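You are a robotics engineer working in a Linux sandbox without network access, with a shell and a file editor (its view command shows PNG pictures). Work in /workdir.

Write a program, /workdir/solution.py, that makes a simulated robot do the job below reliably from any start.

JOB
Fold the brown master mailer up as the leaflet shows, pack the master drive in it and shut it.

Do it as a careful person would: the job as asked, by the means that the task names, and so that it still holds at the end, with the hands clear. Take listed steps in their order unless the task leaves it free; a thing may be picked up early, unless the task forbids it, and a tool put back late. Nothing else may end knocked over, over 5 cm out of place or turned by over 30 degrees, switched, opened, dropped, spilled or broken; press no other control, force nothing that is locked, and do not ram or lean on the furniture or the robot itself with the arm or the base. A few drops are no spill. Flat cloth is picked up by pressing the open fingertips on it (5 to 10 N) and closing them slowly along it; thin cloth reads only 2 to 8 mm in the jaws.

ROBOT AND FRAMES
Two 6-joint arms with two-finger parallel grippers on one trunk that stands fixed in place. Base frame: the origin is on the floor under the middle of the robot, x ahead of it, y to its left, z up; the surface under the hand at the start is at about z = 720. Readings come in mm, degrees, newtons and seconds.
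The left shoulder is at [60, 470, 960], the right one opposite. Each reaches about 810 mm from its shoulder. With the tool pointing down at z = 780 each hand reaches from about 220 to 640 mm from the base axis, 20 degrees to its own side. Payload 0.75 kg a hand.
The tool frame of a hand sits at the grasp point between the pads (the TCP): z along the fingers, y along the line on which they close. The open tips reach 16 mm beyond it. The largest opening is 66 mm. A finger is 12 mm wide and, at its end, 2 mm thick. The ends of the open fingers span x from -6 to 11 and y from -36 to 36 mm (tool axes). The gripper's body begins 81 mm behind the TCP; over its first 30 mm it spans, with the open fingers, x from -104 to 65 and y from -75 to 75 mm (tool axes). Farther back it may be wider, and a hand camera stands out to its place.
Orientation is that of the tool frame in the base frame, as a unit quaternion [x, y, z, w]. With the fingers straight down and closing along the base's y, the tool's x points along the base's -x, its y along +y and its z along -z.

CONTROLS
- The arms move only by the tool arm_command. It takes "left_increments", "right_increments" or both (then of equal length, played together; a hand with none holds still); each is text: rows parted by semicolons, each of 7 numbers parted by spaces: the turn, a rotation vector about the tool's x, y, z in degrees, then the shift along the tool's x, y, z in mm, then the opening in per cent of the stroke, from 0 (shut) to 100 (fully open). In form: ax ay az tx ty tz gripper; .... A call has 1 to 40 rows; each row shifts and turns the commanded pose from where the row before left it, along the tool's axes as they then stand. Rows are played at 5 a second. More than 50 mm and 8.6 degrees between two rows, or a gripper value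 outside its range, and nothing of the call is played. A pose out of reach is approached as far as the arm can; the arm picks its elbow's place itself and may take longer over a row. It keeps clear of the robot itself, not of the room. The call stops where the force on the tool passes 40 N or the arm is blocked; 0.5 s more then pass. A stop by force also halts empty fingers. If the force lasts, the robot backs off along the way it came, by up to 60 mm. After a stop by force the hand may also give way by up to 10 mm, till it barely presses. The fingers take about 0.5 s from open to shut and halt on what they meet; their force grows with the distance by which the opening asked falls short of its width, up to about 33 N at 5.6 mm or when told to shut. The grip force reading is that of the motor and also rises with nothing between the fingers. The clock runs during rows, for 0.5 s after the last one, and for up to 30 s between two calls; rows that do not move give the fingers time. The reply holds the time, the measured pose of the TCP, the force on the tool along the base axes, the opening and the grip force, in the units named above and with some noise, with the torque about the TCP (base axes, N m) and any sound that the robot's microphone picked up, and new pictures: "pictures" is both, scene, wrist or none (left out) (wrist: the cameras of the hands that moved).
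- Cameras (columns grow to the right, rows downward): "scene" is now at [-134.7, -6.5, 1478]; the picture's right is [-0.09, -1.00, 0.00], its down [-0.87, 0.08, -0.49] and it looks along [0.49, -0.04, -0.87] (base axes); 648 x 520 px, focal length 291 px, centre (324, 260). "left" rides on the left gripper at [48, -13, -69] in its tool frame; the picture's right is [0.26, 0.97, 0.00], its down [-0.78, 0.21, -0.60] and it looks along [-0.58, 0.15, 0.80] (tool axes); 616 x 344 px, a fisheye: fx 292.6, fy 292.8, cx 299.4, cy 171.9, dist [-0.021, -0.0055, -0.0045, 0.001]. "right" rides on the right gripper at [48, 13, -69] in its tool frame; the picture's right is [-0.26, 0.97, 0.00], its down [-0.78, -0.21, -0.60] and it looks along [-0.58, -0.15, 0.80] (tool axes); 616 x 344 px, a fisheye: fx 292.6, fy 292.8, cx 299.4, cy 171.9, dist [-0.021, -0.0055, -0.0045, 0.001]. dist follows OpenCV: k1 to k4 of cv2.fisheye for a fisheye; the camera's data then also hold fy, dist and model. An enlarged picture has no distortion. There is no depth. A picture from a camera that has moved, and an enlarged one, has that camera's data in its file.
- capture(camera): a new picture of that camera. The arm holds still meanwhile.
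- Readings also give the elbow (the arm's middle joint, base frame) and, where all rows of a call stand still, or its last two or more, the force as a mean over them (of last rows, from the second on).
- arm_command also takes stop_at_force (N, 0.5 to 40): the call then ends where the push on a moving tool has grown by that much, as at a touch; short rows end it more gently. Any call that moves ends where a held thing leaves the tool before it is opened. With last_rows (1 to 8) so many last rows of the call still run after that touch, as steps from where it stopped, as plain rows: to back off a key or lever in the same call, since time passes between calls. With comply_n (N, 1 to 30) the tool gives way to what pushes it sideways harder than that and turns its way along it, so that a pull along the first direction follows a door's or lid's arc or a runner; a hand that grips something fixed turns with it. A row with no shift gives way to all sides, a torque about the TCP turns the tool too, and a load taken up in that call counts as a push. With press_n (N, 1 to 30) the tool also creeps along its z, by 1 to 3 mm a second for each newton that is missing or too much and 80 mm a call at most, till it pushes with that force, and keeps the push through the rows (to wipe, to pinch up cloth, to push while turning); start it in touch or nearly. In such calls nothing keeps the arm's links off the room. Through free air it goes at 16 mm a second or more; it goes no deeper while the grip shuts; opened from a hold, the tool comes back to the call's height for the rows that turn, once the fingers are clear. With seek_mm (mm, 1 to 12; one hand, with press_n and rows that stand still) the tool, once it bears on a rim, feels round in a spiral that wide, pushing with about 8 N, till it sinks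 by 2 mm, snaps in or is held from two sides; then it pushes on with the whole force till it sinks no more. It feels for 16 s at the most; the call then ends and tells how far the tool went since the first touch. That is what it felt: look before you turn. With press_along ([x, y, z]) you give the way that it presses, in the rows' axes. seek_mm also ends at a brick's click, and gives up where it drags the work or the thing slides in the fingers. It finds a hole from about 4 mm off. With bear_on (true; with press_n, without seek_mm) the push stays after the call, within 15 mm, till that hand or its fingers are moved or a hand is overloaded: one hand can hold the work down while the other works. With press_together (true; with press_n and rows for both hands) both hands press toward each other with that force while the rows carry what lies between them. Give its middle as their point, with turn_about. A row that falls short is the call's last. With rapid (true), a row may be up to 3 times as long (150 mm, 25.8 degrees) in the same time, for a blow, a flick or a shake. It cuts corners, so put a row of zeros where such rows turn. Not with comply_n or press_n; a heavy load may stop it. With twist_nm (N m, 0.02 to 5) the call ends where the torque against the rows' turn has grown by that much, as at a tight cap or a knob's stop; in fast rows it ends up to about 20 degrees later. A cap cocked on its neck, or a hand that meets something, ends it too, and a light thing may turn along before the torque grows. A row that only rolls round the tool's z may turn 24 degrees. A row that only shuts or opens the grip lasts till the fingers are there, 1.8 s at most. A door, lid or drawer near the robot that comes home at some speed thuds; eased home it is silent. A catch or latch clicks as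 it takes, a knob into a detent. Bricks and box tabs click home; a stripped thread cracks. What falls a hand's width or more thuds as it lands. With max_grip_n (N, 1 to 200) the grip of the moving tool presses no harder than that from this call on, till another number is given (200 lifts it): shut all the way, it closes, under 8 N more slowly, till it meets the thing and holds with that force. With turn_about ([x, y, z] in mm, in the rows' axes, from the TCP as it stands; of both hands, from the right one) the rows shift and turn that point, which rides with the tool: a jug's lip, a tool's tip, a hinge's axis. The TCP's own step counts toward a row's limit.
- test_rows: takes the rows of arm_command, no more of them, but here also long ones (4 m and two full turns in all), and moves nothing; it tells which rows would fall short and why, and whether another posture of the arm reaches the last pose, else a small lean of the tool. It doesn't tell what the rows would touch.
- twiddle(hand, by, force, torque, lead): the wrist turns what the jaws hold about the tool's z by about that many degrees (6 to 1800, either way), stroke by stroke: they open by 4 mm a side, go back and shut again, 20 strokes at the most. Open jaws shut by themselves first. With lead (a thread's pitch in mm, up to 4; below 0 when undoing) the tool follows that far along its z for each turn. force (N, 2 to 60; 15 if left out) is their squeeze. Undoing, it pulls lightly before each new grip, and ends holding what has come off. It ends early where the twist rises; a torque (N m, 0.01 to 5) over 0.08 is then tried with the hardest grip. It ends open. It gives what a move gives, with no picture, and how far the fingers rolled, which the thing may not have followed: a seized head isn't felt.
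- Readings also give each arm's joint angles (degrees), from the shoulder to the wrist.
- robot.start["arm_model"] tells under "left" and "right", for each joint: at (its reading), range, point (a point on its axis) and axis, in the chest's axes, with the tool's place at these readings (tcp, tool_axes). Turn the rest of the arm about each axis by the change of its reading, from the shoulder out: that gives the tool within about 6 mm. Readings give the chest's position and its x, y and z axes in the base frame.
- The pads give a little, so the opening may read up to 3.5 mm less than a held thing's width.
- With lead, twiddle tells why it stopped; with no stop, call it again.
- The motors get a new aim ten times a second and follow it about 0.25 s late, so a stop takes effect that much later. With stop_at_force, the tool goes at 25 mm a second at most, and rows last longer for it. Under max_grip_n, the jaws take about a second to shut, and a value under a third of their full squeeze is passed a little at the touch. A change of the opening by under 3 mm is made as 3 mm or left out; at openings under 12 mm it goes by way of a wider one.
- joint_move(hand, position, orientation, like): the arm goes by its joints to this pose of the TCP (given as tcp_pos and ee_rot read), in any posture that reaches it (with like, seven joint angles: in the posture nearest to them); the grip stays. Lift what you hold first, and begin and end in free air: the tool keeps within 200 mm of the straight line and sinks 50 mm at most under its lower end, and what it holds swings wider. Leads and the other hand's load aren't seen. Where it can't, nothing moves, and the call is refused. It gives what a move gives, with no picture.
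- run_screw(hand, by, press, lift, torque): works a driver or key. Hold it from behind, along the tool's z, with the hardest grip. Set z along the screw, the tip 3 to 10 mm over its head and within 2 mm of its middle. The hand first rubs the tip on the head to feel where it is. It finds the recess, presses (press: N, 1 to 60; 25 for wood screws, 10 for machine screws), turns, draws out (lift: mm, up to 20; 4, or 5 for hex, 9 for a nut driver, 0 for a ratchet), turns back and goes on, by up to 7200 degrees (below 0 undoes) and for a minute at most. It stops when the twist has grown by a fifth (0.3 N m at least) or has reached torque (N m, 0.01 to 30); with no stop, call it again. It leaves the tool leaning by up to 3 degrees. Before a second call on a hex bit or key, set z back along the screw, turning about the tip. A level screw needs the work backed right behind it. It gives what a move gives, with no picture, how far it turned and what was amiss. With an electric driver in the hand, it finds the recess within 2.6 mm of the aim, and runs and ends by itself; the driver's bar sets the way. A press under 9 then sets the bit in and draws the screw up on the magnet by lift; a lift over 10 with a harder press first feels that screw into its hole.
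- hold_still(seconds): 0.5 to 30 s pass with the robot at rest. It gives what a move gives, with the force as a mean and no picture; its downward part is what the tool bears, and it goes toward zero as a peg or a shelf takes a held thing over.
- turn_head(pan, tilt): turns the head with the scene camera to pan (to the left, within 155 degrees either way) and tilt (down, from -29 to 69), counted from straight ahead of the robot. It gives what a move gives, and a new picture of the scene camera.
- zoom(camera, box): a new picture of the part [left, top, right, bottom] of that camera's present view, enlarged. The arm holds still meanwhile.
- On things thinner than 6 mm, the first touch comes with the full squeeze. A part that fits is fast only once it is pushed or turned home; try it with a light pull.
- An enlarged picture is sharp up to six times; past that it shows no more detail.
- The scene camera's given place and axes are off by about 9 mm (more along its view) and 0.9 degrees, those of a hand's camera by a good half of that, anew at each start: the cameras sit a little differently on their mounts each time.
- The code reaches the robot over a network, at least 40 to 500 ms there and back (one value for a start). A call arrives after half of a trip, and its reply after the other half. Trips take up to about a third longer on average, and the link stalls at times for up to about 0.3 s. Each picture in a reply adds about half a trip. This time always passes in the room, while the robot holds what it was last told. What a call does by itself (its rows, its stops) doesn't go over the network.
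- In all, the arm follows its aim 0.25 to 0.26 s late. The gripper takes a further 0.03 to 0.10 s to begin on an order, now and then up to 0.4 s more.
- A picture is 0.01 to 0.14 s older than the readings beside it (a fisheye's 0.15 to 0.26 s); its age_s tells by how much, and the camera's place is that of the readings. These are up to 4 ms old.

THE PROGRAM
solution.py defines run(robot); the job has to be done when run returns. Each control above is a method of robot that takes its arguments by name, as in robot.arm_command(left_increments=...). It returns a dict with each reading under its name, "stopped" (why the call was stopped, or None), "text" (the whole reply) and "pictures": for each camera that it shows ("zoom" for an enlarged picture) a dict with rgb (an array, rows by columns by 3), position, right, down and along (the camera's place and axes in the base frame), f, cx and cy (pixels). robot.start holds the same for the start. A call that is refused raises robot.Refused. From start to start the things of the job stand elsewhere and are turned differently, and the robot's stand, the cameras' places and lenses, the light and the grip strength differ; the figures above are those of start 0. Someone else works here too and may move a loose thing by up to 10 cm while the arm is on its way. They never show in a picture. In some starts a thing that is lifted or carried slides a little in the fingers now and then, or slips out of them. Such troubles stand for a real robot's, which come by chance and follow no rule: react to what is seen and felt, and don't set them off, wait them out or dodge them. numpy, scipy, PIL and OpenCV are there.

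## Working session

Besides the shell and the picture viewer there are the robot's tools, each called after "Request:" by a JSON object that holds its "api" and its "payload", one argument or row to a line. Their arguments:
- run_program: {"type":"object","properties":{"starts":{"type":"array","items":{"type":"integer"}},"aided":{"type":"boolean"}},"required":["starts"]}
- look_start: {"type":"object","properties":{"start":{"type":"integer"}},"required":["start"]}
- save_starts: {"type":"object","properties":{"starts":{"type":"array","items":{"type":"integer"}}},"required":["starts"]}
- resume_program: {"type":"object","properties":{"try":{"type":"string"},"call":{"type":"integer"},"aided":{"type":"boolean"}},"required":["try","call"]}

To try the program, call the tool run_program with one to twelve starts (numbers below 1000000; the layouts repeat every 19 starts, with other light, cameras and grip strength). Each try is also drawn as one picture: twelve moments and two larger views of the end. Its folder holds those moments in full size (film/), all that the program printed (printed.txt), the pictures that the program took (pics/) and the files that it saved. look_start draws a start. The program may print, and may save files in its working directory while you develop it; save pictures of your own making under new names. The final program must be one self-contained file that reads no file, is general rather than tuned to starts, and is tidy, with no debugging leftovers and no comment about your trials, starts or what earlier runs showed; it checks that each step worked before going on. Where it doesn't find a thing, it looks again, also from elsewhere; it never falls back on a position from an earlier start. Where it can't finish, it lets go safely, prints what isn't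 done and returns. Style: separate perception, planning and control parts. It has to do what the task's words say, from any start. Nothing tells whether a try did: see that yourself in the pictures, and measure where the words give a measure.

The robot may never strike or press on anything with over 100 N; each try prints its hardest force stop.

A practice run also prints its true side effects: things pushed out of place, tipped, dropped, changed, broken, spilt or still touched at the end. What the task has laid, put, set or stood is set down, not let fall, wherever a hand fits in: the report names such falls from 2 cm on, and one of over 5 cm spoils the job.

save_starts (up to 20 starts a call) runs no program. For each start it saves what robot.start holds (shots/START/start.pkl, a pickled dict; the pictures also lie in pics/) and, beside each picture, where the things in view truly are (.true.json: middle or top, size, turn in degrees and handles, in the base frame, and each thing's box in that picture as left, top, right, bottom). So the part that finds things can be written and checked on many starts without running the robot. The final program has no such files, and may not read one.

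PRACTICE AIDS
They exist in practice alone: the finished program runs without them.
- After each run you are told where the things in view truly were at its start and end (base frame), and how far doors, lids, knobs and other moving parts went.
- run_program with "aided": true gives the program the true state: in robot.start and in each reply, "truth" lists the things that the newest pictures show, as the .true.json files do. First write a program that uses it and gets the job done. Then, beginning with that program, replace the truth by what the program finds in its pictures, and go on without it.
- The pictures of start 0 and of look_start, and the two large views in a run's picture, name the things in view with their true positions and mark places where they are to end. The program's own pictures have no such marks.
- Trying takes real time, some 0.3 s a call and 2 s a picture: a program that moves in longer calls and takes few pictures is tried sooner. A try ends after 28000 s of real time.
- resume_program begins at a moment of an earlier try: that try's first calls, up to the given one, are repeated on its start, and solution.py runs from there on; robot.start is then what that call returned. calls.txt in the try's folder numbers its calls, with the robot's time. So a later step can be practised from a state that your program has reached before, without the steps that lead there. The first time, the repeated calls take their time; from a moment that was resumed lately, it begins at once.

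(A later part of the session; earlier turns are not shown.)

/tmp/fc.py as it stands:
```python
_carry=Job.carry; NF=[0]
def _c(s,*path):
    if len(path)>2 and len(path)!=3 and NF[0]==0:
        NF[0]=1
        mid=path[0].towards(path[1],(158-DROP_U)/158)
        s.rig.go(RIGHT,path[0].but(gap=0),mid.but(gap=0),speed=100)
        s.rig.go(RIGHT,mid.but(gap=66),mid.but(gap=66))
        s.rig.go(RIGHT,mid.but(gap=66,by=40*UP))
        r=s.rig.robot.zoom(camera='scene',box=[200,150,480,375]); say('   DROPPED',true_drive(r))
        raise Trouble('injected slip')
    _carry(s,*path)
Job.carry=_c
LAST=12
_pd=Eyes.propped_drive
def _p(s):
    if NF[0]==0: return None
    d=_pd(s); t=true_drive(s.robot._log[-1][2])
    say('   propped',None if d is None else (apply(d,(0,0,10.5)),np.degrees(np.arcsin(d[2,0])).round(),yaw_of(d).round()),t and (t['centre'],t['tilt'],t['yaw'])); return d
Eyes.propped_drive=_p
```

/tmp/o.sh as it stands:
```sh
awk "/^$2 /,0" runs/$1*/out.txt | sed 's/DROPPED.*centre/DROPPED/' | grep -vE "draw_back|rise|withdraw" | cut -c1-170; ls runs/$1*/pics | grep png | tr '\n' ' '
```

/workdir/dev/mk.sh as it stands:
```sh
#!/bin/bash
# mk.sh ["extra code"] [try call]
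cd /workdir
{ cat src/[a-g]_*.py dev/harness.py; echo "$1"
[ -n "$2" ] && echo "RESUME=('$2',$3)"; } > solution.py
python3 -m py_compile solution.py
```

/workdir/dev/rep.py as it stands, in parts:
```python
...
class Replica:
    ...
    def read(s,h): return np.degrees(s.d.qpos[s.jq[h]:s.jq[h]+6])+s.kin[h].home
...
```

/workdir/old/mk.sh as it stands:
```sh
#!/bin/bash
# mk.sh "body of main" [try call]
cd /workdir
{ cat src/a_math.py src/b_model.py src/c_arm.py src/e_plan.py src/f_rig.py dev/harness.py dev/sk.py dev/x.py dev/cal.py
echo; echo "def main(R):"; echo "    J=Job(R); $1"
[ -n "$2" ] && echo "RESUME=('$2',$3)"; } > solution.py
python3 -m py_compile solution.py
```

Request:
{"api": "resume_program", "payload": {
  "try": "059_start3019",
  "call": 225,
  "aided": true
}}

```text
start 3019: the program ran to its end; ended at 654 s after 44 calls; force stops 0; side effects: none; picture: runs/077_start3019/film.png
truly, at the start (base frame, mm): brown master mailer middle [249.0, 205.0, 721.0], turned -124.0 degrees; master drive middle [384.0, -76.0, 730.0], turned -141.0 degrees; brown master mailer inside top [252.0, 203.0, 723.0], turned -124.0 degrees; brown master mailer right lid wing middle [333.0, 33.0, 721.0], turned to 0.0 degrees (shut 90.0, open 0.0); brown master mailer right back ear middle [256.0, 69.0, 721.0], turned to 0.0 degrees (shut 90.0, open 0.0); brown master mailer right wall top middle [168.0, 85.0, 721.0], turned to 0.0 degrees (shut 90.0, open 0.0); brown master mailer right outer wall middle [185.0, 109.0, 721.0], turned to -0.0 degrees (shut 90.0, open 0.0); brown master mailer right inner wall middle [152.0, 60.0, 721.0], turned to 0.0 degrees (shut 90.0, open 0.0); brown master mailer lid middle [386.0, 114.0, 721.0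], turned to -0.0 degrees (shut 90.0, open 0.0); brown master mailer back wall middle [318.0, 159.0, 721.0], turned to -0.0 degrees (shut 90.0, open 0.0); brown master mailer tuck flap middle [450.0, 71.0, 721.0], turned to -0.0 degrees (shut 90.0, open 0.0); brown master mailer left inner wall middle [345.0, 350.0, 721.0], turned to 0.0 degrees (shut 90.0, open 0.0); brown master mailer left wall top middle [329.0, 326.0, 721.0], turned to 0.0 degrees (shut 90.0, open 0.0); brown master mailer left front ear middle [242.0, 342.0, 721.0], turned to -0.0 degrees (shut 90.0, open 0.0); brown master mailer left outer wall middle [313.0, 301.0, 721.0], turned to -0.0 degrees (shut 90.0, open 0.0); brown master mailer left lid wing middle [440.0, 193.0, 721.0], turned to 0.0 degrees (shut 90.0, open 0.0)
truly, at the end (base frame, mm): brown master mailer middle [355.0, 91.0, 721.0], turned -91.0 degrees; master drive middle [352.0, 91.0, 733.0], turned -92.0 degrees; brown master mailer inside top [359.0, 91.0, 723.0], turned -91.0 degrees; microphone grille middle [220.0, -295.0, 753.0], turned -90.0 degrees; microphone sleeve middle [400.0, -295.0, 768.0], turned -90.0 degrees; microphone capsule middle [310.0, -295.0, 745.0], turned -90.0 degrees; brown master mailer left lid wing middle [437.0, 163.0, 829.0], turned to 98.9 degrees (shut 90.0, open 0.0); brown master mailer left wall top middle [357.0, 176.0, 775.0], turned to 79.6 degrees (shut 90.0, open 0.0); brown master mailer left front ear middle [325.0, 177.0, 747.0], turned to 89.5 degrees (shut 90.0, open 0.0); brown master mailer left outer wall middle [357.0, 179.0, 748.0], turned to 89.6 degrees (shut 90.0, open 0.0); brown master mailer left inner wall middle [357.0, 172.0, 750.0], turned to 99.5 degrees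 (shut 90.0, open 0.0); brown master mailer left back ear middle [389.0, 175.0, 747.0], turned to 89.5 degrees (shut 90.0, open 0.0); valve microphone chassis middle [330.0, -435.0, 796.0], turned -90.0 degrees; brown master mailer tuck flap middle [476.0, 88.0, 877.0], turned to 66.1 degrees (shut 90.0, open 0.0); brown master mailer lid middle [449.0, 88.0, 815.0], turned to -40.6 degrees (shut 90.0, open 0.0); brown master mailer front wall middle [298.0, 92.0, 748.0], turned to 89.0 degrees (shut 90.0, open 0.0)
truly, parts that move: brown master mailer right lid wing turns from 90 (shut) to 0 (open) degrees: 0 at the start, 0 to 99 on the way, 98.9 at the end; brown master mailer right back ear turns from 90 (shut) to 0 (open) degrees: 0 at the start, 0 to 89.5 on the way, 89.5 at the end; brown master mailer right wall top turns from 90 (shut) to 0 (open) degrees: 0 at the start, 0 to 80.9 on the way, 80.9 at the end; brown master mailer right outer wall turns from 90 (shut) to 0 (open) degrees: -0 at the start, -0 to 89.5 on the way, 89.5 at the end; brown master mailer right inner wall turns from 90 (shut) to 0 (open) degrees: 0 at the start, 0 to 98.2 on the way, 98.2 at the end; brown master mailer lid turns from 90 (shut) to 0 (open) degrees: -0 at the start, -41 to -0 on the way, -40.6 at the end; brown master mailer back wall turns from 90 (shut) to 0 (open) degrees: -0 at the start, -0 to 89.2 on the way, 88.8 at the end; brown master mailer tuck flap turns from 90 (shut) to 0 (open) degrees: -0 at the start, -0 to 66.1 on the way, 66.1 at the end
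packing the drive: injected slip
The mailer is folded, packed and shut.
```

```bash
cd /workdir; sh /tmp/o.sh 077 231; dev/mk.sh "$(cat /tmp/fc.py; echo DROP_U=112)" 059_start3019 225
```

```text
   see 238 sh 0.92 d(0.9 4.4 0.7) 
   see 240 sh 0.92 d(0.9 4.4 0.6) 
   drive None ([343.0, -95.0, 730.0], -90.0, 0)
   propped None ([343.0, -95.0, 730.0], 0, -90.0)
   drive 348.9 -96.7 -89 ([343.0, -95.0, 730.0], -90.0, 0)
246 608 steady |l -145 -39 127 e -1 0 2 F 0 0 -1 o40 |r 191 -27 133 e 0 -3 3 F 0 0 -1 o0 
   see 247 sh 0.88 d(0.9 4.5 0.7) 
248 612 steady (353 44 -90) lt=80 |l -87 0 38 e 1 2 1 F 2 1 -7 o8 
   see 249 sh 0.88 d(0.8 4.5 0.7) 
250 615 slide (356 93 -91) |l -87 0 38 e 2 1 1 F -2 0 1 o8 
251 616 slide (355 94 -91) |l -87 0 38 e 1 1 1 F -1 -2 -2 o8 
252 620 let_go |l -148 -39 125 e 0 -1 0 F -2 0 2 o36 
   see 254 sh 0.99 d(0.8 4.3 0.5) 
   drive 348.9 -96.6 -89 ([343.0, -95.0, 730.0], -90.0, 0)
257 631 carry_drive |r 191 -4 116 e 0 -1 -0 F -3 2 -1 o66 
258 632 carry_drive |r 191 -3 49 e 0 0 -2 F 0 0 -0 o66 
   drive 348.9 -96.4 -89 ([343.0, -95.0, 730.0], -90.0, 0)
260 634 grip_drive |r 191 -5 5 e 0 -1 -1 F -2 1 -2 o66 
261 636 grip_drive |r 189 -3 6 e -2 0 -0 F -2 1 -3 o50 
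262 638 carry |r 160 -1 22 e 1 -2 -1 F -2 3 -1 o50 
   see 263 sh 0.98 d(0.6 4.2 0.4) 
264 642 carry |r 3 5 24 e 2 0 -2 F -4 2 1 o50 
265 644 set_down (356 96 -91) |r 2 5 8 e 0 1 -1 F -5 3 -6 o50 
266 647 set_down (355 91 -92) F=89 |r -2 6 114 e 1 1 0 F 1 -1 2 o50 
   see 268 sh 0.99 d(0.6 4.3 0.5) 
   drive 356.7 89.1 89 ([352.0, 91.0, 733.0], 88.0, 0)
## The mailer is folded, packed and shut.
270_zoom.png 274_zoom.png 284_zoom.png 286_zoom.png 287_zoom.png 288_zoom.png 289_zoom.png 290_zoom.png 293_zoom.png 295_zoom.png 301_zoom.png 302_zoom.png 303_zoom.png 306_zoom.png 310_zoom.png 316_zoom.png 317_zoom.png 
```

Request:
{"api": "resume_program", "payload": {
  "try": "059_start3019",
  "call": 225,
  "aided": true
}}

```text
start 3019: the program ran to its end; ended at 632 s after 34 calls; force stops 0; side effects: none; picture: runs/078_start3019/film.png
truly, at the start (base frame, mm): brown master mailer middle [249.0, 205.0, 721.0], turned -124.0 degrees; master drive middle [384.0, -76.0, 730.0], turned -141.0 degrees; brown master mailer inside top [252.0, 203.0, 723.0], turned -124.0 degrees; brown master mailer right lid wing middle [333.0, 33.0, 721.0], turned to 0.0 degrees (shut 90.0, open 0.0); brown master mailer right back ear middle [256.0, 69.0, 721.0], turned to 0.0 degrees (shut 90.0, open 0.0); brown master mailer right wall top middle [168.0, 85.0, 721.0], turned to 0.0 degrees (shut 90.0, open 0.0); brown master mailer right outer wall middle [185.0, 109.0, 721.0], turned to -0.0 degrees (shut 90.0, open 0.0); brown master mailer right inner wall middle [152.0, 60.0, 721.0], turned to 0.0 degrees (shut 90.0, open 0.0); brown master mailer lid middle [386.0, 114.0, 721.0], turned to -0.0 degrees (shut 90.0, open 0.0); brown master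 mailer back wall middle [318.0, 159.0, 721.0], turned to -0.0 degrees (shut 90.0, open 0.0); brown master mailer tuck flap middle [450.0, 71.0, 721.0], turned to -0.0 degrees (shut 90.0, open 0.0); brown master mailer left inner wall middle [345.0, 350.0, 721.0], turned to 0.0 degrees (shut 90.0, open 0.0); brown master mailer left wall top middle [329.0, 326.0, 721.0], turned to 0.0 degrees (shut 90.0, open 0.0); brown master mailer left front ear middle [242.0, 342.0, 721.0], turned to -0.0 degrees (shut 90.0, open 0.0); brown master mailer left outer wall middle [313.0, 301.0, 721.0], turned to -0.0 degrees (shut 90.0, open 0.0); brown master mailer left lid wing middle [440.0, 193.0, 721.0], turned to 0.0 degrees (shut 90.0, open 0.0)
truly, at the end (base frame, mm): brown master mailer middle [350.0, 53.0, 721.0], turned -91.0 degrees; master drive middle [347.0, 52.0, 733.0], turned 89.0 degrees; brown master mailer inside top [354.0, 53.0, 723.0], turned -91.0 degrees; microphone grille middle [220.0, -295.0, 753.0], turned -90.0 degrees; microphone sleeve middle [400.0, -295.0, 768.0], turned -90.0 degrees; microphone capsule middle [310.0, -295.0, 745.0], turned -90.0 degrees; brown master mailer left lid wing middle [431.0, 125.0, 829.0], turned to 99.0 degrees (shut 90.0, open 0.0); brown master mailer left wall top middle [351.0, 138.0, 775.0], turned to 79.9 degrees (shut 90.0, open 0.0); valve microphone chassis middle [330.0, -435.0, 796.0], turned -90.0 degrees; brown master mailer left outer wall middle [351.0, 141.0, 748.0], turned to 89.6 degrees (shut 90.0, open 0.0); brown master mailer left inner wall middle [351.0, 134.0, 750.0], turned to 99.2 degrees (shut 90.0, open 0.0); brown master mailer left back ear middle [383.0, 137.0, 747.0], turned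 to 89.5 degrees (shut 90.0, open 0.0); brown master mailer right lid wing middle [429.0, -23.0, 829.0], turned to 98.9 degrees (shut 90.0, open 0.0); brown master mailer right wall top middle [348.0, -33.0, 775.0], turned to 80.9 degrees (shut 90.0, open 0.0); brown master mailer right outer wall middle [348.0, -36.0, 748.0], turned to 89.5 degrees (shut 90.0, open 0.0); brown master mailer right front ear middle [316.0, -32.0, 747.0], turned to 89.5 degrees (shut 90.0, open 0.0)
truly, parts that move: brown master mailer right lid wing turns from 90 (shut) to 0 (open) degrees: 0 at the start, 0 to 99 on the way, 98.9 at the end; brown master mailer right back ear turns from 90 (shut) to 0 (open) degrees: 0 at the start, 0 to 89.5 on the way, 89.5 at the end; brown master mailer right wall top turns from 90 (shut) to 0 (open) degrees: 0 at the start, 0 to 80.9 on the way, 80.9 at the end; brown master mailer right outer wall turns from 90 (shut) to 0 (open) degrees: -0 at the start, -0 to 89.5 on the way, 89.5 at the end; brown master mailer right inner wall turns from 90 (shut) to 0 (open) degrees: 0 at the start, 0 to 98.2 on the way, 98.2 at the end; brown master mailer lid turns from 90 (shut) to 0 (open) degrees: -0 at the start, -41 to -0 on the way, -41 at the end; brown master mailer back wall turns from 90 (shut) to 0 (open) degrees: -0 at the start, -0 to 89.2 on the way, 89.2 at the end; brown master mailer tuck flap turns from 90 (shut) to 0 (open) degrees: -0 at the start, -0 to 66.1 on the way, 66.1 at the end
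packing the drive: injected slip
The mailer is folded, packed and shut.
```

```bash
cd /workdir; sh /tmp/o.sh 078 231
```

```text
   see 238 sh 0.99 d(0.8 4.3 0.6) 
   see 240 sh 0.99 d(0.9 4.3 0.6) 
   drive None ([359.0, -134.0, 730.0], -78.0, 180)
   propped None ([359.0, -134.0, 730.0], 180, 102.0)
   drive 365.2 -136.6 -78 ([359.0, -134.0, 730.0], -78.0, 180)
   drive 365.2 -136.6 -78 ([359.0, -134.0, 730.0], -78.0, 180)
247 610 carry_drive |r 189 11 115 e 1 -1 -1 F -2 2 -0 o66 
248 611 carry_drive |r 189 11 50 e 0 -2 -1 F 0 0 -1 o66 
   drive 365.1 -136.4 -78 ([359.0, -134.0, 730.0], -78.0, 180)
250 613 grip_drive |r 189 10 6 e 0 -3 -0 F -1 2 -2 o66 
251 615 grip_drive |r 188 11 6 e -1 -1 0 F -2 1 -6 o50 
252 616 carry |r 160 -3 22 e 1 -3 -1 F -2 2 -1 o50 
   see 253 sh 0.98 d(0.7 4.2 0.5) 
254 620 carry |r 2 3 21 e 1 -3 -5 F -1 0 0 o50 
255 623 set_down (354 54 -90) |r 2 3 8 e 0 -1 -1 F 0 0 -6 o50 
256 626 set_down (350 53 -91) |r 2 10 115 e 0 1 1 F 1 -1 2 o50 
   see 258 sh 0.99 d(0.7 4.6 0.6) 
   drive 352.3 50.1 90 ([347.0, 52.0, 733.0], 89.0, 180)
## The mailer is folded, packed and shut.
270_zoom.png 275_zoom.png 284_zoom.png 286_zoom.png 287_zoom.png 288_zoom.png 289_zoom.png 290_zoom.png 291_zoom.png 292_zoom.png 295_zoom.png 299_zoom.png 305_zoom.png 306_zoom.png 
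```

```bash
cd /workdir; python3 - <<'E'
p='src/b_model.py'; s=open(p).read().rstrip('\n')+'\n'; open(p,'w').write(s)
E
for f in src/*.py; do echo "== $f"; head -c 120 $f | cat -A | head -3; tail -n 2 $f | cat -A | cut -c1-60; done
cat src/[a-g]_*.py > solution.py; python3 -m py_compile solution.py; awk 'length>120' solution.py; grep -nE "truth|open\(|pickle|TODO|debug|trial|start [0-9]" solution.py; python3 -m pyflakes solution.py 2>&1 | head; python3 -m pycodestyle --max-line-length=120 solution.py 2>&1 | head; wc solution.py
```

```text
== src/a_math.py
"""Fold the roll-end mailer, pack the drive in it and shut it.$
$
Parts: geometry and models, perception, planning (tool p    return np.vstack([(corners[:, None] * part + corners * (
$
== src/b_model.py
$
# ======================================================================$
# The mailer and the drive: u runs to the righ    on_edge = shift(EAR_HINGE - 2.5 * inside, v, WALL + CARD
    return on_edge @ shift(47 * inside - (WALL + MID) / sind
== src/c_arm.py
$
# ======================================================================$
# The arms$
        pose, axes, points = self.chain(q)$
        return np.cross(axes, apply(pose, at) - points) @ fo
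== src/d_see.py
$
$
# ======================================================================$
        drive = self.drive_near(self.pose, CARD)$
        return drive is not None and (np.abs(apply(inverse(s
== src/e_plan.py
$
# ======================================================================$
# Planning: fingertip paths in the mailer's fr    tip = panel_point("lid", {"back": 90, "lid": lid}, 0, TU
    return way(RIGHT, tip, 22, back, 90, STROKE, (0, 1)).pre
== src/f_rig.py
$
$
# ======================================================================$
            return int(slip.group(1)) - 1$
        return int(short.group(1)) if short else max(map(len
== src/g_job.py
$
$
# ======================================================================$
            return$
    print("The mailer is folded, packed and shut.")$
python3.13: No module named pyflakes
python3.13: No module named pycodestyle
 1956 10759 89864 solution.py
```

```bash
cd /workdir; cat src/a_math.py src/c_arm.py; sed -n 1,330p src/d_see.py
```

```text
"""Fold the roll-end mailer, pack the drive in it and shut it.

Parts: geometry and models, perception, planning (tool paths) and control.
Lengths are in mm, angles in degrees and forces in newtons.
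"""
import contextlib
import copy
import itertools
import re

import cv2
import numpy as np
from scipy.ndimage import map_coordinates
from scipy.spatial import ConvexHull
from scipy.spatial.transform import Rotation

# ======================================================================
# Geometry
# ======================================================================

TABLE_Z = 720.0
UP = np.array([0.0, 0.0, 1.0])
LEFT, RIGHT = -1, 1


class Trouble(Exception):
    """A step could not be done."""


def require(condition, problem):
    if not condition:
        raise Trouble(problem)


def steps(first, last, size):
    return np.linspace(first, last, max(1, int(np.ceil(abs(last - first) / size))) + 1)


def sind(a):
    return np.sin(np.radians(a))


def cosd(a):
    return np.cos(np.radians(a))


def unit(v):
    v = np.asarray(v, float)
    return v / np.linalg.norm(v)


def at_most(v, length):
    return v * length / max(length, np.linalg.norm(v))


def cross(a, b):
    return np.array([a[1] * b[2] - a[2] * b[1], a[2] * b[0] - a[0] * b[2], a[0] * b[1] - a[1] * b[0]])


def wrap(angle, period=360.0):
    return (angle + period / 2) % period - period / 2


def frame(rot=np.eye(3), pos=(0, 0, 0)):
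    out = np.eye(4)
    out[:3, :3], out[:3, 3] = rot, pos
    return out


def shift(*pos):
    return frame(pos=pos)


def turn(axis, angle, about=(0, 0, 0)):
    """Turn by an angle about a unit axis through a point."""
    x, y, z = axis
    skew = np.array([[0, -z, y], [z, 0, -x], [-y, x, 0]], float)
    rot = np.eye(3) + sind(angle) * skew + (1 - cosd(angle)) * skew @ skew
    return frame(rot, about - rot @ about)


def inverse(pose):
    return frame(pose[:3, :3].T, -pose[:3, :3].T @ pose[:3, 3])


def apply(pose, points):
    return np.asarray(points, float) @ pose[:3, :3].T + pose[:3, 3]


def rotvec(rot):
    return np.degrees(Rotation.from_matrix(rot).as_rotvec())


def spin(vector):
    return Rotation.from_rotvec(np.radians(vector)).as_matrix()


def on_table(x, y, yaw):
    return shift(x, y, TABLE_Z) @ turn(UP, yaw)


def yaw_of(pose):
    return np.degrees(np.arctan2(pose[1, 0], pose[0, 0]))


def part_way(start, goal, part):
    """A pose on the table, between two others."""
    x, y = start[:2, 3] + (goal[:2, 3] - start[:2, 3]) * part
    return on_table(x, y, yaw_of(start) + yaw_of(inverse(start) @ goal) * part)


def near(pose, other, distance, angle):
    between = inverse(pose) @ other
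    return np.linalg.norm(between[:3, 3]) < distance and abs(yaw_of(between)) < angle


def block(xs, ys, zs):
    return np.array(list(itertools.product(xs, ys, zs)), float)


def filled(corners):
    """The corners of a convex solid, and points between them."""
    return np.vstack([(corners[:, None] * part + corners * (1 - part)).reshape(-1, 3) for part in (0.25, 0.5)])


# ======================================================================
# The arms
# ======================================================================

HAND = {LEFT: "left", RIGHT: "right"}
TIP = np.array([3.0, 0.0, 16.0])
STROKE = 66.0
JOINTS = [0, 1, 3, 4, 5, 6]
STIFFNESS = np.radians([80, 265, 227, 60, 100, 30]) * 1000  # N mm per degree
BENCH = on_table(380, 30, -90)  # the middle of the space that both hands reach, with axes like the mailer's
PLATFORM = block((60, 178), (-380, 380), (760, 833))
HAND_BODY = [block((-27, 27), (-76, 76), (-102, -72)), block((-30, 30), (-30, 30), (-230, -100)),
             block((-115, -25), (-24, 24), (-144, -97)), block((25, 66), (-22, 22), (-93, -62))]
FINGER_SECTIONS = [(16, (-2, 8), (0, 1.5)), (-20, (-15, 15.3), (4, 18)), (-75, (-26, 35), (5, 32))]


def hand_solids(gap):
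    """Convex parts of a hand in its tool frame; the first two are the fingertips."""
    return [np.vstack([block(xs, finger * (np.array(ys) + gap / 2), [z]) for z, xs, ys in FINGER_SECTIONS[i:i + 2]])
            for i in (0, 1) for finger in (1, -1)] + HAND_BODY


OPEN_HAND = np.unique(np.vstack([filled(part) for part in hand_solids(STROKE)]), axis=0)


class Kinematics:
    """Forward and inverse kinematics of one arm, from the robot's own arm model."""

    def __init__(self, model, chest):
        self.home = np.array(model["at"])[JOINTS]
        self.points = np.array(model["point"])[JOINTS] + chest
        self.axes = np.array([unit(model["axis"][j]) for j in JOINTS])
        self.limits = np.array(model["range"])[JOINTS]
        left, _, right = np.linalg.svd(np.array(model["tool_axes"]).T)
        self.tool = frame(left @ right, np.array(model["tcp"]) + chest)

    def corrected(self, offsets):
        """The same arm, with joints that truly stand by these angles beyond their readings."""
        arm = copy.copy(self)
        arm.home = self.home - offsets
        return arm

    def chain(self, q):
        """The tool's pose, and each joint's axis and a point on it."""
        pose, axes, points = np.eye(4), [], []
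        for axis, point, angle in zip(self.axes, self.points, q - self.home):
            axes.append(pose[:3, :3] @ axis)
            points.append(apply(pose, point))
            pose = pose @ turn(axis, angle, point)
        return pose @ self.tool, np.array(axes), np.array(points)

    def solve(self, goal, q):
        """Joint angles for a tool pose, next to q, and the distance by which they miss it."""
        q = np.array(q, float)
        for _ in range(60):
            pose, axes, points = self.chain(q)
            error = np.r_[goal[:3, 3] - pose[:3, 3], 200 * np.radians(rotvec(goal[:3, :3] @ pose[:3, :3].T))]
            if np.abs(error).max() < 0.01:
                break
            jacobian = np.vstack([np.cross(axes, pose[:3, 3] - points).T, 200 * axes.T])
            step = np.degrees(np.linalg.solve(jacobian.T @ jacobian + 4 * np.eye(6), jacobian.T @ error))
            q += step * min(1.0, 17 / np.abs(step).max())
        return q, np.abs(error).max()

    def follow(self, goal, q):
        """Joint angles for a tool pose, next to q, and whether the arm can take them."""
        q, miss = self.solve(goal, q)
        low, high = self.limits.T
        return q, miss < 0.5 and q[2] > 8 and (q > low + 2).all() and (q < high - 2).all()

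    def posture(self, goal):
        """Joint angles for a tool pose with the wrist bent down, and whether the arm can take them."""
        for roll in (0, 120, -120):
            q = self.solve(goal, (40, 35, 85, 20, 65, roll))[0]
            q, fits = self.follow(goal, np.r_[q[:5], wrap(q[5])])
            if fits and q[4] > 0:
                return q, True
        return q, False

    def droop(self, q):
        """Per joint: how far it sags under the arm's weight, and half the width of its friction band."""
        pose, axes, points = self.chain(q)
        mass = [0.7 * points[4] + 0.3 * pose[:3, 3] if j < 3 else pose[:3, 3] for j in range(6)]
        lever = np.array([cross(mass[j] - points[j], (0, 0, -1)) @ axes[j] for j in range(6)])
        sag = np.array([0, lever[1] / 453, lever[2] / 541, 0.04 + 0.0038 * lever[3], -0.03, 0.04])
        band = np.array([0.13, abs(lever[1]) / 579, abs(lever[2]) / 541, 0.32, 0.22, 0.22])
        return sag, band

    def give(self, q, force, at):
        """How far each joint gives way when a point of the tool pushes with this force."""
        pose, axes, points = self.chain(q)
        return np.cross(axes, apply(pose, at) - points) @ force / STIFFNESS


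# ======================================================================
# Perception: fitting the models to pictures of the scene camera
# ======================================================================


def ramp(value, low, high):
    return np.clip((value - low) / (high - low), 0, 1)


def sample(image, pixels):
    return map_coordinates(image, [pixels[..., 1], pixels[..., 0]], order=1)


def square(size):
    return np.ones((int(size) | 1,) * 2, np.uint8)


def painted(shape, solids_in_pixels):
    mask = np.zeros(shape, np.uint8)
    for corners in solids_in_pixels:
        cv2.fillConvexPoly(mask, cv2.convexHull(np.round(corners * 16).astype(np.int32)), 1, shift=4)
    return mask


class View:
    """A picture. `mount` corrects the camera's given pose, and `screens` are solids that hide the work."""

    def __init__(self, picture, mount, screens=()):
        self.given = frame(np.column_stack([picture[k] for k in ("right", "down", "along")]), picture["position"])
        self.pose = self.given @ mount
        self.focal, self.centre = picture["f"], np.array([picture["cx"], picture["cy"]]) - 0.5
        rgb = cv2.GaussianBlur(picture["rgb"].astype(np.float32), (0, 0), 0.8)
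        red, green, blue = np.log(rgb + 6).transpose(2, 0, 1)
        self.light, self.warmth, self.redness = rgb.max(axis=2), red - blue, red - green
        hidden = painted(self.light.shape, map(self.project, screens))
        self.open = 1 - cv2.dilate(hidden, square(self.focal / 100))

    def project(self, points):
        seen = apply(np.linalg.inv(self.pose), points)
        return seen[..., :2] / seen[..., 2:] * self.focal + self.centre

    def rays(self, pixels):
        """A far point on the line of sight of each pixel."""
        return apply(self.pose, 1000 * np.column_stack([(pixels - self.centre) / self.focal, np.ones(len(pixels))]))

    def scale(self, point):
        """Pixels per mm at a point."""
        return self.focal / ((point - self.pose[:3, 3]) @ self.pose[:3, 2])

    def roughness(self, points):
        """How much the brightness varies within 2 mm of each point."""
        spread = cv2.morphologyEx(np.log(self.light + 10), cv2.MORPH_GRADIENT, square(4 * self.scale(points[0])))
        return sample(spread * self.open, self.project(points))

    def fluting(self, points):
        """How much a row of points looks like a cut edge of the card, which varies both across and along itself."""
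        along = np.diff(sample(np.log(self.light + 10), self.project(points)))
        return np.median(self.roughness(points)) * np.abs(along).mean()

    def from_above(self, image, corner, shape, step, z=TABLE_Z):
        """The image laid onto a level plane; rows run along x and columns along y."""
        grid = np.stack(np.mgrid[:shape[0], :shape[1]], axis=-1) * step + corner
        pixels = self.project(np.dstack([grid, np.full(shape, z)])).astype(np.float32)
        return cv2.remap(image.astype(np.float32), pixels[..., 0], pixels[..., 1], cv2.INTER_LINEAR)

    def onto_plane(self, points, z=TABLE_Z):
        """Where the lines of sight through points meet a level plane."""
        eye = self.pose[:3, 3]
        return (eye + (points - eye) * (z - eye[2]) / (points[..., 2:] - eye[2]))[..., :2]


class Palette:
    """Colours are told apart relative to the mat's, which shows the light and the camera's cast.

    Evidence for a thing is an image with 1 on it, -1 beside it and 0 where that cannot be told.
    """

    def __init__(self, view):
        light, warmth, redness = (view.from_above(image, (260, -250), (75, 150), 4).ravel()
                                  for image in (view.light, view.warmth, view.redness))
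        lit = light > 0.5 * np.percentile(light, 75)
        mat = lit & (redness < np.percentile(redness[lit], 20) + 0.08)
        self.light, self.warmth, self.redness = (np.median(v[mat]) for v in (light, warmth, redness))

    def shares(self, view):
        """How surely each pixel is lit, shows the mat, is at least as warm as card, and is more vivid than card."""
        light, warmth, redness = view.light / self.light, view.warmth - self.warmth, view.redness - self.redness
        lit = ramp(light, 0.2, 0.42)
        warm = np.minimum(ramp(redness, 0.1, 0.26), ramp(warmth - 0.36 * (1 - lit), 0.12, 0.36))
        vivid = ramp(redness - 0.3 * (1 - ramp(light, 0.3, 0.8)), 0.42, 0.58)
        return lit, 1 - ramp(redness, 0.05, 0.15), warm, vivid

    def card(self, view):
        lit, mat, warm, vivid = self.shares(view)
        return (warm * (1 - vivid) - (1 - warm) * np.maximum(lit, mat)) * view.open

    def drive(self, view):
        """The orange case; its black and white label counts neither way."""
        _, mat, warm, vivid = self.shares(view)
        yellow = ramp(view.warmth - view.redness - (self.warmth - self.redness), 0.05, 0.25)
        return (vivid * yellow - mat - warm * (1 - vivid)) * view.open

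    def not_mat(self, view):
        return (np.abs(view.redness - self.redness) > 0.11) | (view.light < 0.25 * self.light)


def outline_samples(view, solids, spacing=5):
    """Samples along the silhouette of convex solids: weights on their corners, and outward normals."""
    pixels = [view.project(corners) for corners in solids]
    mask, flat = painted(view.light.shape, pixels), np.vstack(pixels)
    weights, normals, first = [], [], 0
    for corners in pixels:
        hull = first + cv2.convexHull(corners.astype(np.float32), returnPoints=False).ravel()
        for a, b in zip(hull, np.roll(hull, -1)):
            along = flat[b] - flat[a]
            for part in np.arange(spacing / 2, np.linalg.norm(along), spacing) / np.linalg.norm(along):
                weights.append(np.zeros(len(flat)))
                weights[-1][[a, b]] = 1 - part, part
                normals.append(unit((along[1], -along[0])))
        first += len(corners)
    weights, normals = np.array(weights), np.array(normals)
    spots = weights @ flat
    free = sum(sample(mask.astype(float), spots + away * normals) for away in (2.5, 5)) < 0.5
    free &= ((spots > 3) & (spots < np.array(mask.shape[::-1]) - 4)).all(axis=1)
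    return weights[free], normals[free]


def find_steps(evidence, spots, normals, reach, margin):
    """Along each normal, where the evidence turns from inside to outside, and whether that is clear."""
    offsets = np.arange(-reach - margin, reach + margin + 0.1, 0.5)
    profiles = sample(evidence, spots[:, None] + offsets[:, None] * normals[:, None])
    size = int(2 * margin)
    sums = np.cumsum(profiles + 0.15 * (1 - np.abs(profiles)), axis=1)
    inside, outside = sums[:, size:-size] - sums[:, :-2 * size], sums[:, size:-size] - sums[:, 2 * size:]
    best = (inside + outside - 0.02 * np.abs(offsets[size:-size])).argmax(axis=1)
    rows = np.arange(len(spots))
    return offsets[size + best] + 0.25, (inside[rows, best] > 0.35 * size) & (outside[rows, best] > 0.5 * size)


def solve(misses, x, spread, tolerance):
    """Robust least squares for an x that is expected near 0."""
    for _ in range(4):
        miss = misses(x)
        slopes = np.column_stack([(misses(x + 0.01 * step) - miss) / 0.01 for step in np.diag(spread)])
        weighted = slopes.T / (1 + (miss / tolerance) ** 2)
        x = x - np.linalg.solve(weighted @ slopes + np.eye(len(x)), weighted @ miss + x / spread) * spread
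    return x


def fit_outline(view, evidence, build, spread, reaches, margin=5):
    """Fit build(x), a list of convex solids, to the edges in the evidence; x starts at 0 and has a known spread.

    Gives x, and the share of the visible outline that is found where it is then expected.
    """
    x, spread = np.zeros(len(spread)), np.array(spread, float)
    scale = view.scale(build(x)[0][0])
    for reach in reaches:
        weights, normals = outline_samples(view, build(x))
        spots = weights @ view.project(np.vstack(build(x)))
        visible = sample(view.open, spots) > 0
        offsets, clear = find_steps(evidence, spots, normals, reach * scale, margin * scale)
        weights, normals, found = weights[clear], normals[clear], (spots + offsets[:, None] * normals)[clear]

        def misses(x):
            return ((weights @ view.project(np.vstack(build(x))) - found) * normals).sum(axis=1) / scale

        x = solve(misses, x, spread, max(1, reach / 3))
    return x, (np.abs(misses(x)) < 2.5).sum() / max(20, visible.sum())


def search(view, evidence, solids, pose, reach, turns, step=4):
    """The place and turn, near a pose on the table, at which solids in that pose's frame cover the evidence best."""
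    shadows = [[view.onto_plane(apply(pose @ turn(UP, angle), corners)) for corners in solids] for angle in turns]
    points = np.vstack([np.vstack(shadow) for shadow in shadows])
    corner, shape = points.min(axis=0) - 16, tuple((np.ptp(points, axis=0) + 32).astype(int) // step)
    slack = int(reach / step)
    ground = view.from_above(evidence, corner - slack * step, tuple(np.add(shape, 2 * slack)), step)
    best = (-np.inf, pose)
    for angle, shadow in zip(turns, shadows):
        inside = painted(shape, [(spots - corner)[:, ::-1] / step for spots in shadow])
        template = 2.0 * inside - cv2.dilate(inside, square(7))
        scores = cv2.matchTemplate(ground, template.astype(np.float32), cv2.TM_CCORR) / np.abs(template).sum()
        by = (np.array(np.unravel_index(scores.argmax(), scores.shape)) - slack) * step
        if scores.max() > best[0]:
            best = scores.max(), shift(*by, 0) @ pose @ turn(UP, angle)
    return best[1]


def coverage(view, evidence, solids):
    """The evidence that solids cover, in square mm."""
    return (evidence * painted(evidence.shape, map(view.project, solids))).sum() / view.scale(solids[0][0]) ** 2


def nudged(pose, x):
    return pose @ shift(x[0], x[1], 0) @ turn(UP, x[2])


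def find_fingers(view, tool, reach):
    """Look for the dark tips of an open hand, near where `tool` puts them.

    For each that shows: a point in the tool frame, its pixel, and a weight for misses in pixels.
    """
    solids, scale = hand_solids(STROKE), view.scale(tool[:3, 3])
    weights, normals = outline_samples(view, [apply(tool, part) for part in solids], 2)
    points, light = weights @ np.vstack(solids), np.log(view.light + 8)
    shifts = block(*[steps(-reach * scale, reach * scale, reach / 24)] * 2, [0])[:, :2]
    found = []
    for finger in (0, 1):
        tip = (weights[:, 8 * finger:8 * finger + 8].sum(axis=1) > 0.5) & (points[:, 2] > -14)
        firmness = normals[tip].T @ normals[tip]
        if (points[tip, 2] > 10).sum() < 6 or np.linalg.eigvalsh(firmness)[0] < 3:
            continue
        spots, outward = view.project(apply(tool, points[tip])) + shifts[:, None], 1.5 * scale * normals[tip]
        contrast = sample(light, spots + outward) - sample(light, spots - outward)
        scores = np.clip(contrast, -0.2, 0.5).mean(axis=1)
        if scores.max() > 0.4:
            best = (scores + 0.1 * contrast.mean(axis=1)).argmax()
            point = points[tip].mean(axis=0)
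            found.append((point, view.project(apply(tool, point)) + shifts[best],
                          np.linalg.cholesky(3 * firmness / tip.sum()).T / scale))
    return found


class Calibration:
    """Finds the joints' offsets, and what is left of the camera's error, from sights of the fingers and touches."""

    SPREAD = np.array([1, 1, 1, 1.5, 1.5, 4] * 2 + [8, 8, 0.8, 3])

    def __init__(self, arms, camera):
        self.arms, self.camera = arms, camera
        self.x = np.zeros(len(self.SPREAD))
        self.sights, self.touches = [], []

    @staticmethod
    def offsets(x, side):
        return x[:6] if side == LEFT else x[6:12]

    def camera_move(self, x):
        return shift(*(x[15] * self.camera[:3, 2] + (x[12], x[13], 0))) @ turn(UP, x[14], BENCH[:3, 3])

    def tool(self, x, side, q):
        return self.arms[side].chain(q + self.offsets(x, side))[0]

    def tool_as_seen(self, x, side, q):
        return inverse(self.camera_move(x)) @ self.tool(x, side, q)

    def fit(self, reach):
        """Gives the fewest fingertips of one hand that agree with the result."""
        found = [(side, q, view, *finger) for side, q, view in self.sights
                 for finger in find_fingers(view, self.tool_as_seen(self.x, side, q), reach)]
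        tips = np.vstack(hand_solids(0)[:2])

        def sight_misses(x):
            return np.reshape([weight @ (view.project(apply(self.tool_as_seen(x, side, q), point)) - pixel)
                               for side, q, view, point, pixel, weight in found], (-1, 2))

        def misses(x):
            heights = [apply(self.tool(x, side, q), tips)[:, 2].min() - z for side, q, z in self.touches]
            return np.r_[sight_misses(x).ravel(), heights]

        for tolerance in (reach / 2, reach / 5, 2):
            self.x = solve(misses, self.x, self.SPREAD, tolerance)
        agreeing = [sight[0] for sight, miss in zip(found, sight_misses(self.x)) if np.linalg.norm(miss) < 3]
        return min(map(agreeing.count, HAND))


class Eyes:
    """Keeps the mailer's pose and crease angles up to date, finds the drive and knows where other things stand."""

    GAZES = [(4, 47, 0), (-16, 52, -200), (24, 43, 200)]  # pan, tilt, and how far left of the bench to search

    def __init__(self, robot, screens):
        self.robot, self.screens = robot, screens
        self.levelling = self.mount = np.eye(4)
        self.gaze = self.whole = self.view = self.palette = self.pose = self.surroundings = None
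        self.clutter = []
        self.angles = {name: 0.0 for name in PANELS if name != "base"}
        self.expected = {}

    # ---- Pictures

    def looking_round(self, find, problem):
        """What find() gives from the usual gaze or, failing that, from another."""
        for gaze in self.GAZES:
            if gaze != self.gaze:
                self.whole = self.robot.turn_head(pan=gaze[0], tilt=gaze[1])["pictures"]["scene"]
                self.gaze = gaze
            found = find()
            if found is not None:
                return found
        raise Trouble(problem)

    @property
    def camera(self):
        return View(self.whole, self.mount)

    @property
    def focus(self):
        return shift(0, self.gaze[2], 0) @ BENCH

    def move_camera(self, move):
        """Take the levelled camera to be off by this move in the base frame."""
        given = self.camera.given
        self.mount = np.linalg.inv(given) @ move @ given @ self.levelling

    def picture(self, points, border):
        """An enlarged picture that holds these points, with a border round them."""
        camera, points = self.camera, np.atleast_2d(points)
        size, pixels = np.array(camera.light.shape[::-1]), camera.project(points)
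        wanted = np.ptp(pixels, axis=0) + 2 * border * camera.scale(points[0])
        half = min((wanted / size).max(), 1) * size / 2
        middle = np.clip((pixels.min(axis=0) + pixels.max(axis=0)) / 2, half, size - half)
        reply = self.robot.zoom(camera="scene", box=np.r_[middle - half, middle + half].round().astype(int).tolist())
        return View(reply["pictures"]["zoom"], self.mount, [PLATFORM, *self.clutter, *self.screens()])

    def overview(self):
        return self.picture(self.focus[:3, 3], 380)

    # ---- The first look

    def survey(self):
        """Find the flat blank. As it lies on the table, it also shows the camera's height and tilt."""
        self.levelling = self.mount = np.eye(4)
        self.clutter = []
        lying = self.looking_round(self.find_blank, "the flat mailer is not in sight")
        eye = self.camera.pose[:3, 3]
        level = frame(spin(np.degrees(cross(lying[:3, 2], UP))))
        level[:3, 3] = eye - apply(level, eye)
```

```bash
cd /workdir; python3 - <<'E'
import glob
parts=[open(p).read().strip('\n') for p in sorted(glob.glob('src/[a-g]_*.py'))]
open('solution.py','w').write('\n\n\n'.join(parts)+'\n')
E
python3 -m py_compile solution.py; cp solution.py /tmp/final_v5.py; cp -r src /tmp/src_v13; diff /tmp/final_v4.py solution.py; cat /tmp/ends.py
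```

```text
206a207,217
> def is_level(pose):
>     return pose[2, 2] > 0.99
> 
> 
> def propped(tilt, v, yaw):
>     """The pose of a drive that leans on the right side wall: from inside if the tilt is positive, else from outside."""
>     inside = np.sign(tilt)
>     on_edge = shift(EAR_HINGE - 2.5 * inside, v, WALL + CARD) @ turn(UP, yaw) @ turn((0, -1, 0), tilt)
>     return on_edge @ shift(47 * inside - (WALL + MID) / sind(tilt), 0, 0)
> 
> 
740a752,764
>     def propped_drive(self):
>         """The drive's pose if it leans on the wall over which it is carried, as it may after a slip."""
>         view = self.picture(apply(self.pose, (HALF_LENGTH, 0, WALL)), 130)
>         evidence = self.palette.drive(view)
> 
>         def solids(x):
>             return [apply(self.pose @ propped(*x), DRIVE)]
> 
>         guess = max(block(np.r_[-85:-30:5, 35:90:5], steps(-28, 28, 4), [0]),
>                     key=lambda x: coverage(view, evidence, solids(x)))
>         x, share = fit_outline(view, evidence, lambda x: solids(guess + x), [4, 4, 5], (6, 3), 3)
>         return self.pose @ propped(*guess + x) if share > 0.55 else None
> 
752a777
> 
859a885
> OFF_THE_WALL = [(EAR_HINGE, -6, WALL + 32), *OVER_THE_WALL[2:]]
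958a985
>     It can follow only part of the tilt of a drive that leans inside the wall, which then turns level as it is set down.
959a987
>     drive = drive @ turn((0, 1, 0), max(0, np.degrees(np.arcsin(drive[2, 0])) - 26), DRIVE.mean(axis=0))
1598c1626,1627
<         self.check_drive(drive, 4)
---
>         if is_level(drive):
>             self.check_drive(drive, 4)
1880,1883c1909,1914
<             self.place = packing_place(eyes.spot_drive())
<             self.bring_to_place()
<             drive = self.drive_within_reach()
<             self.carry_drive(drive, eyes.pose @ shift(0, 1, CARD), OVER_THE_WALL)
---
>             drive, route = eyes.propped_drive(), OFF_THE_WALL
>             if drive is None:
>                 self.place = packing_place(eyes.spot_drive())
>                 self.bring_to_place()
>                 drive, route = self.drive_within_reach(), OVER_THE_WALL
>             self.carry_drive(drive, eyes.pose @ shift(0, 1, CARD), route)
import sys,glob,os
from PIL import Image,ImageDraw
runs=sorted(glob.glob('runs/%s_*'%sys.argv[1]))
W,H=324,260
im=Image.new('RGB',(W*4,H*((len(runs)+1)//2)))
for i,r in enumerate(runs):
    p=sorted(glob.glob(r+'/pics/*_zoom.png'))
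    for k,f in enumerate((p[-4],p[-1])):
        t=Image.open(f).convert('RGB').resize((W,H),Image.LANCZOS)
        ImageDraw.Draw(t).text((4,4),r.split('start')[1]+(' packed' if k==0 else ' end'),fill=(255,255,0))
        im.paste(t,(((i%2)*2+k)*W,(i//2)*H))
im.save('/tmp/ends.png')
```

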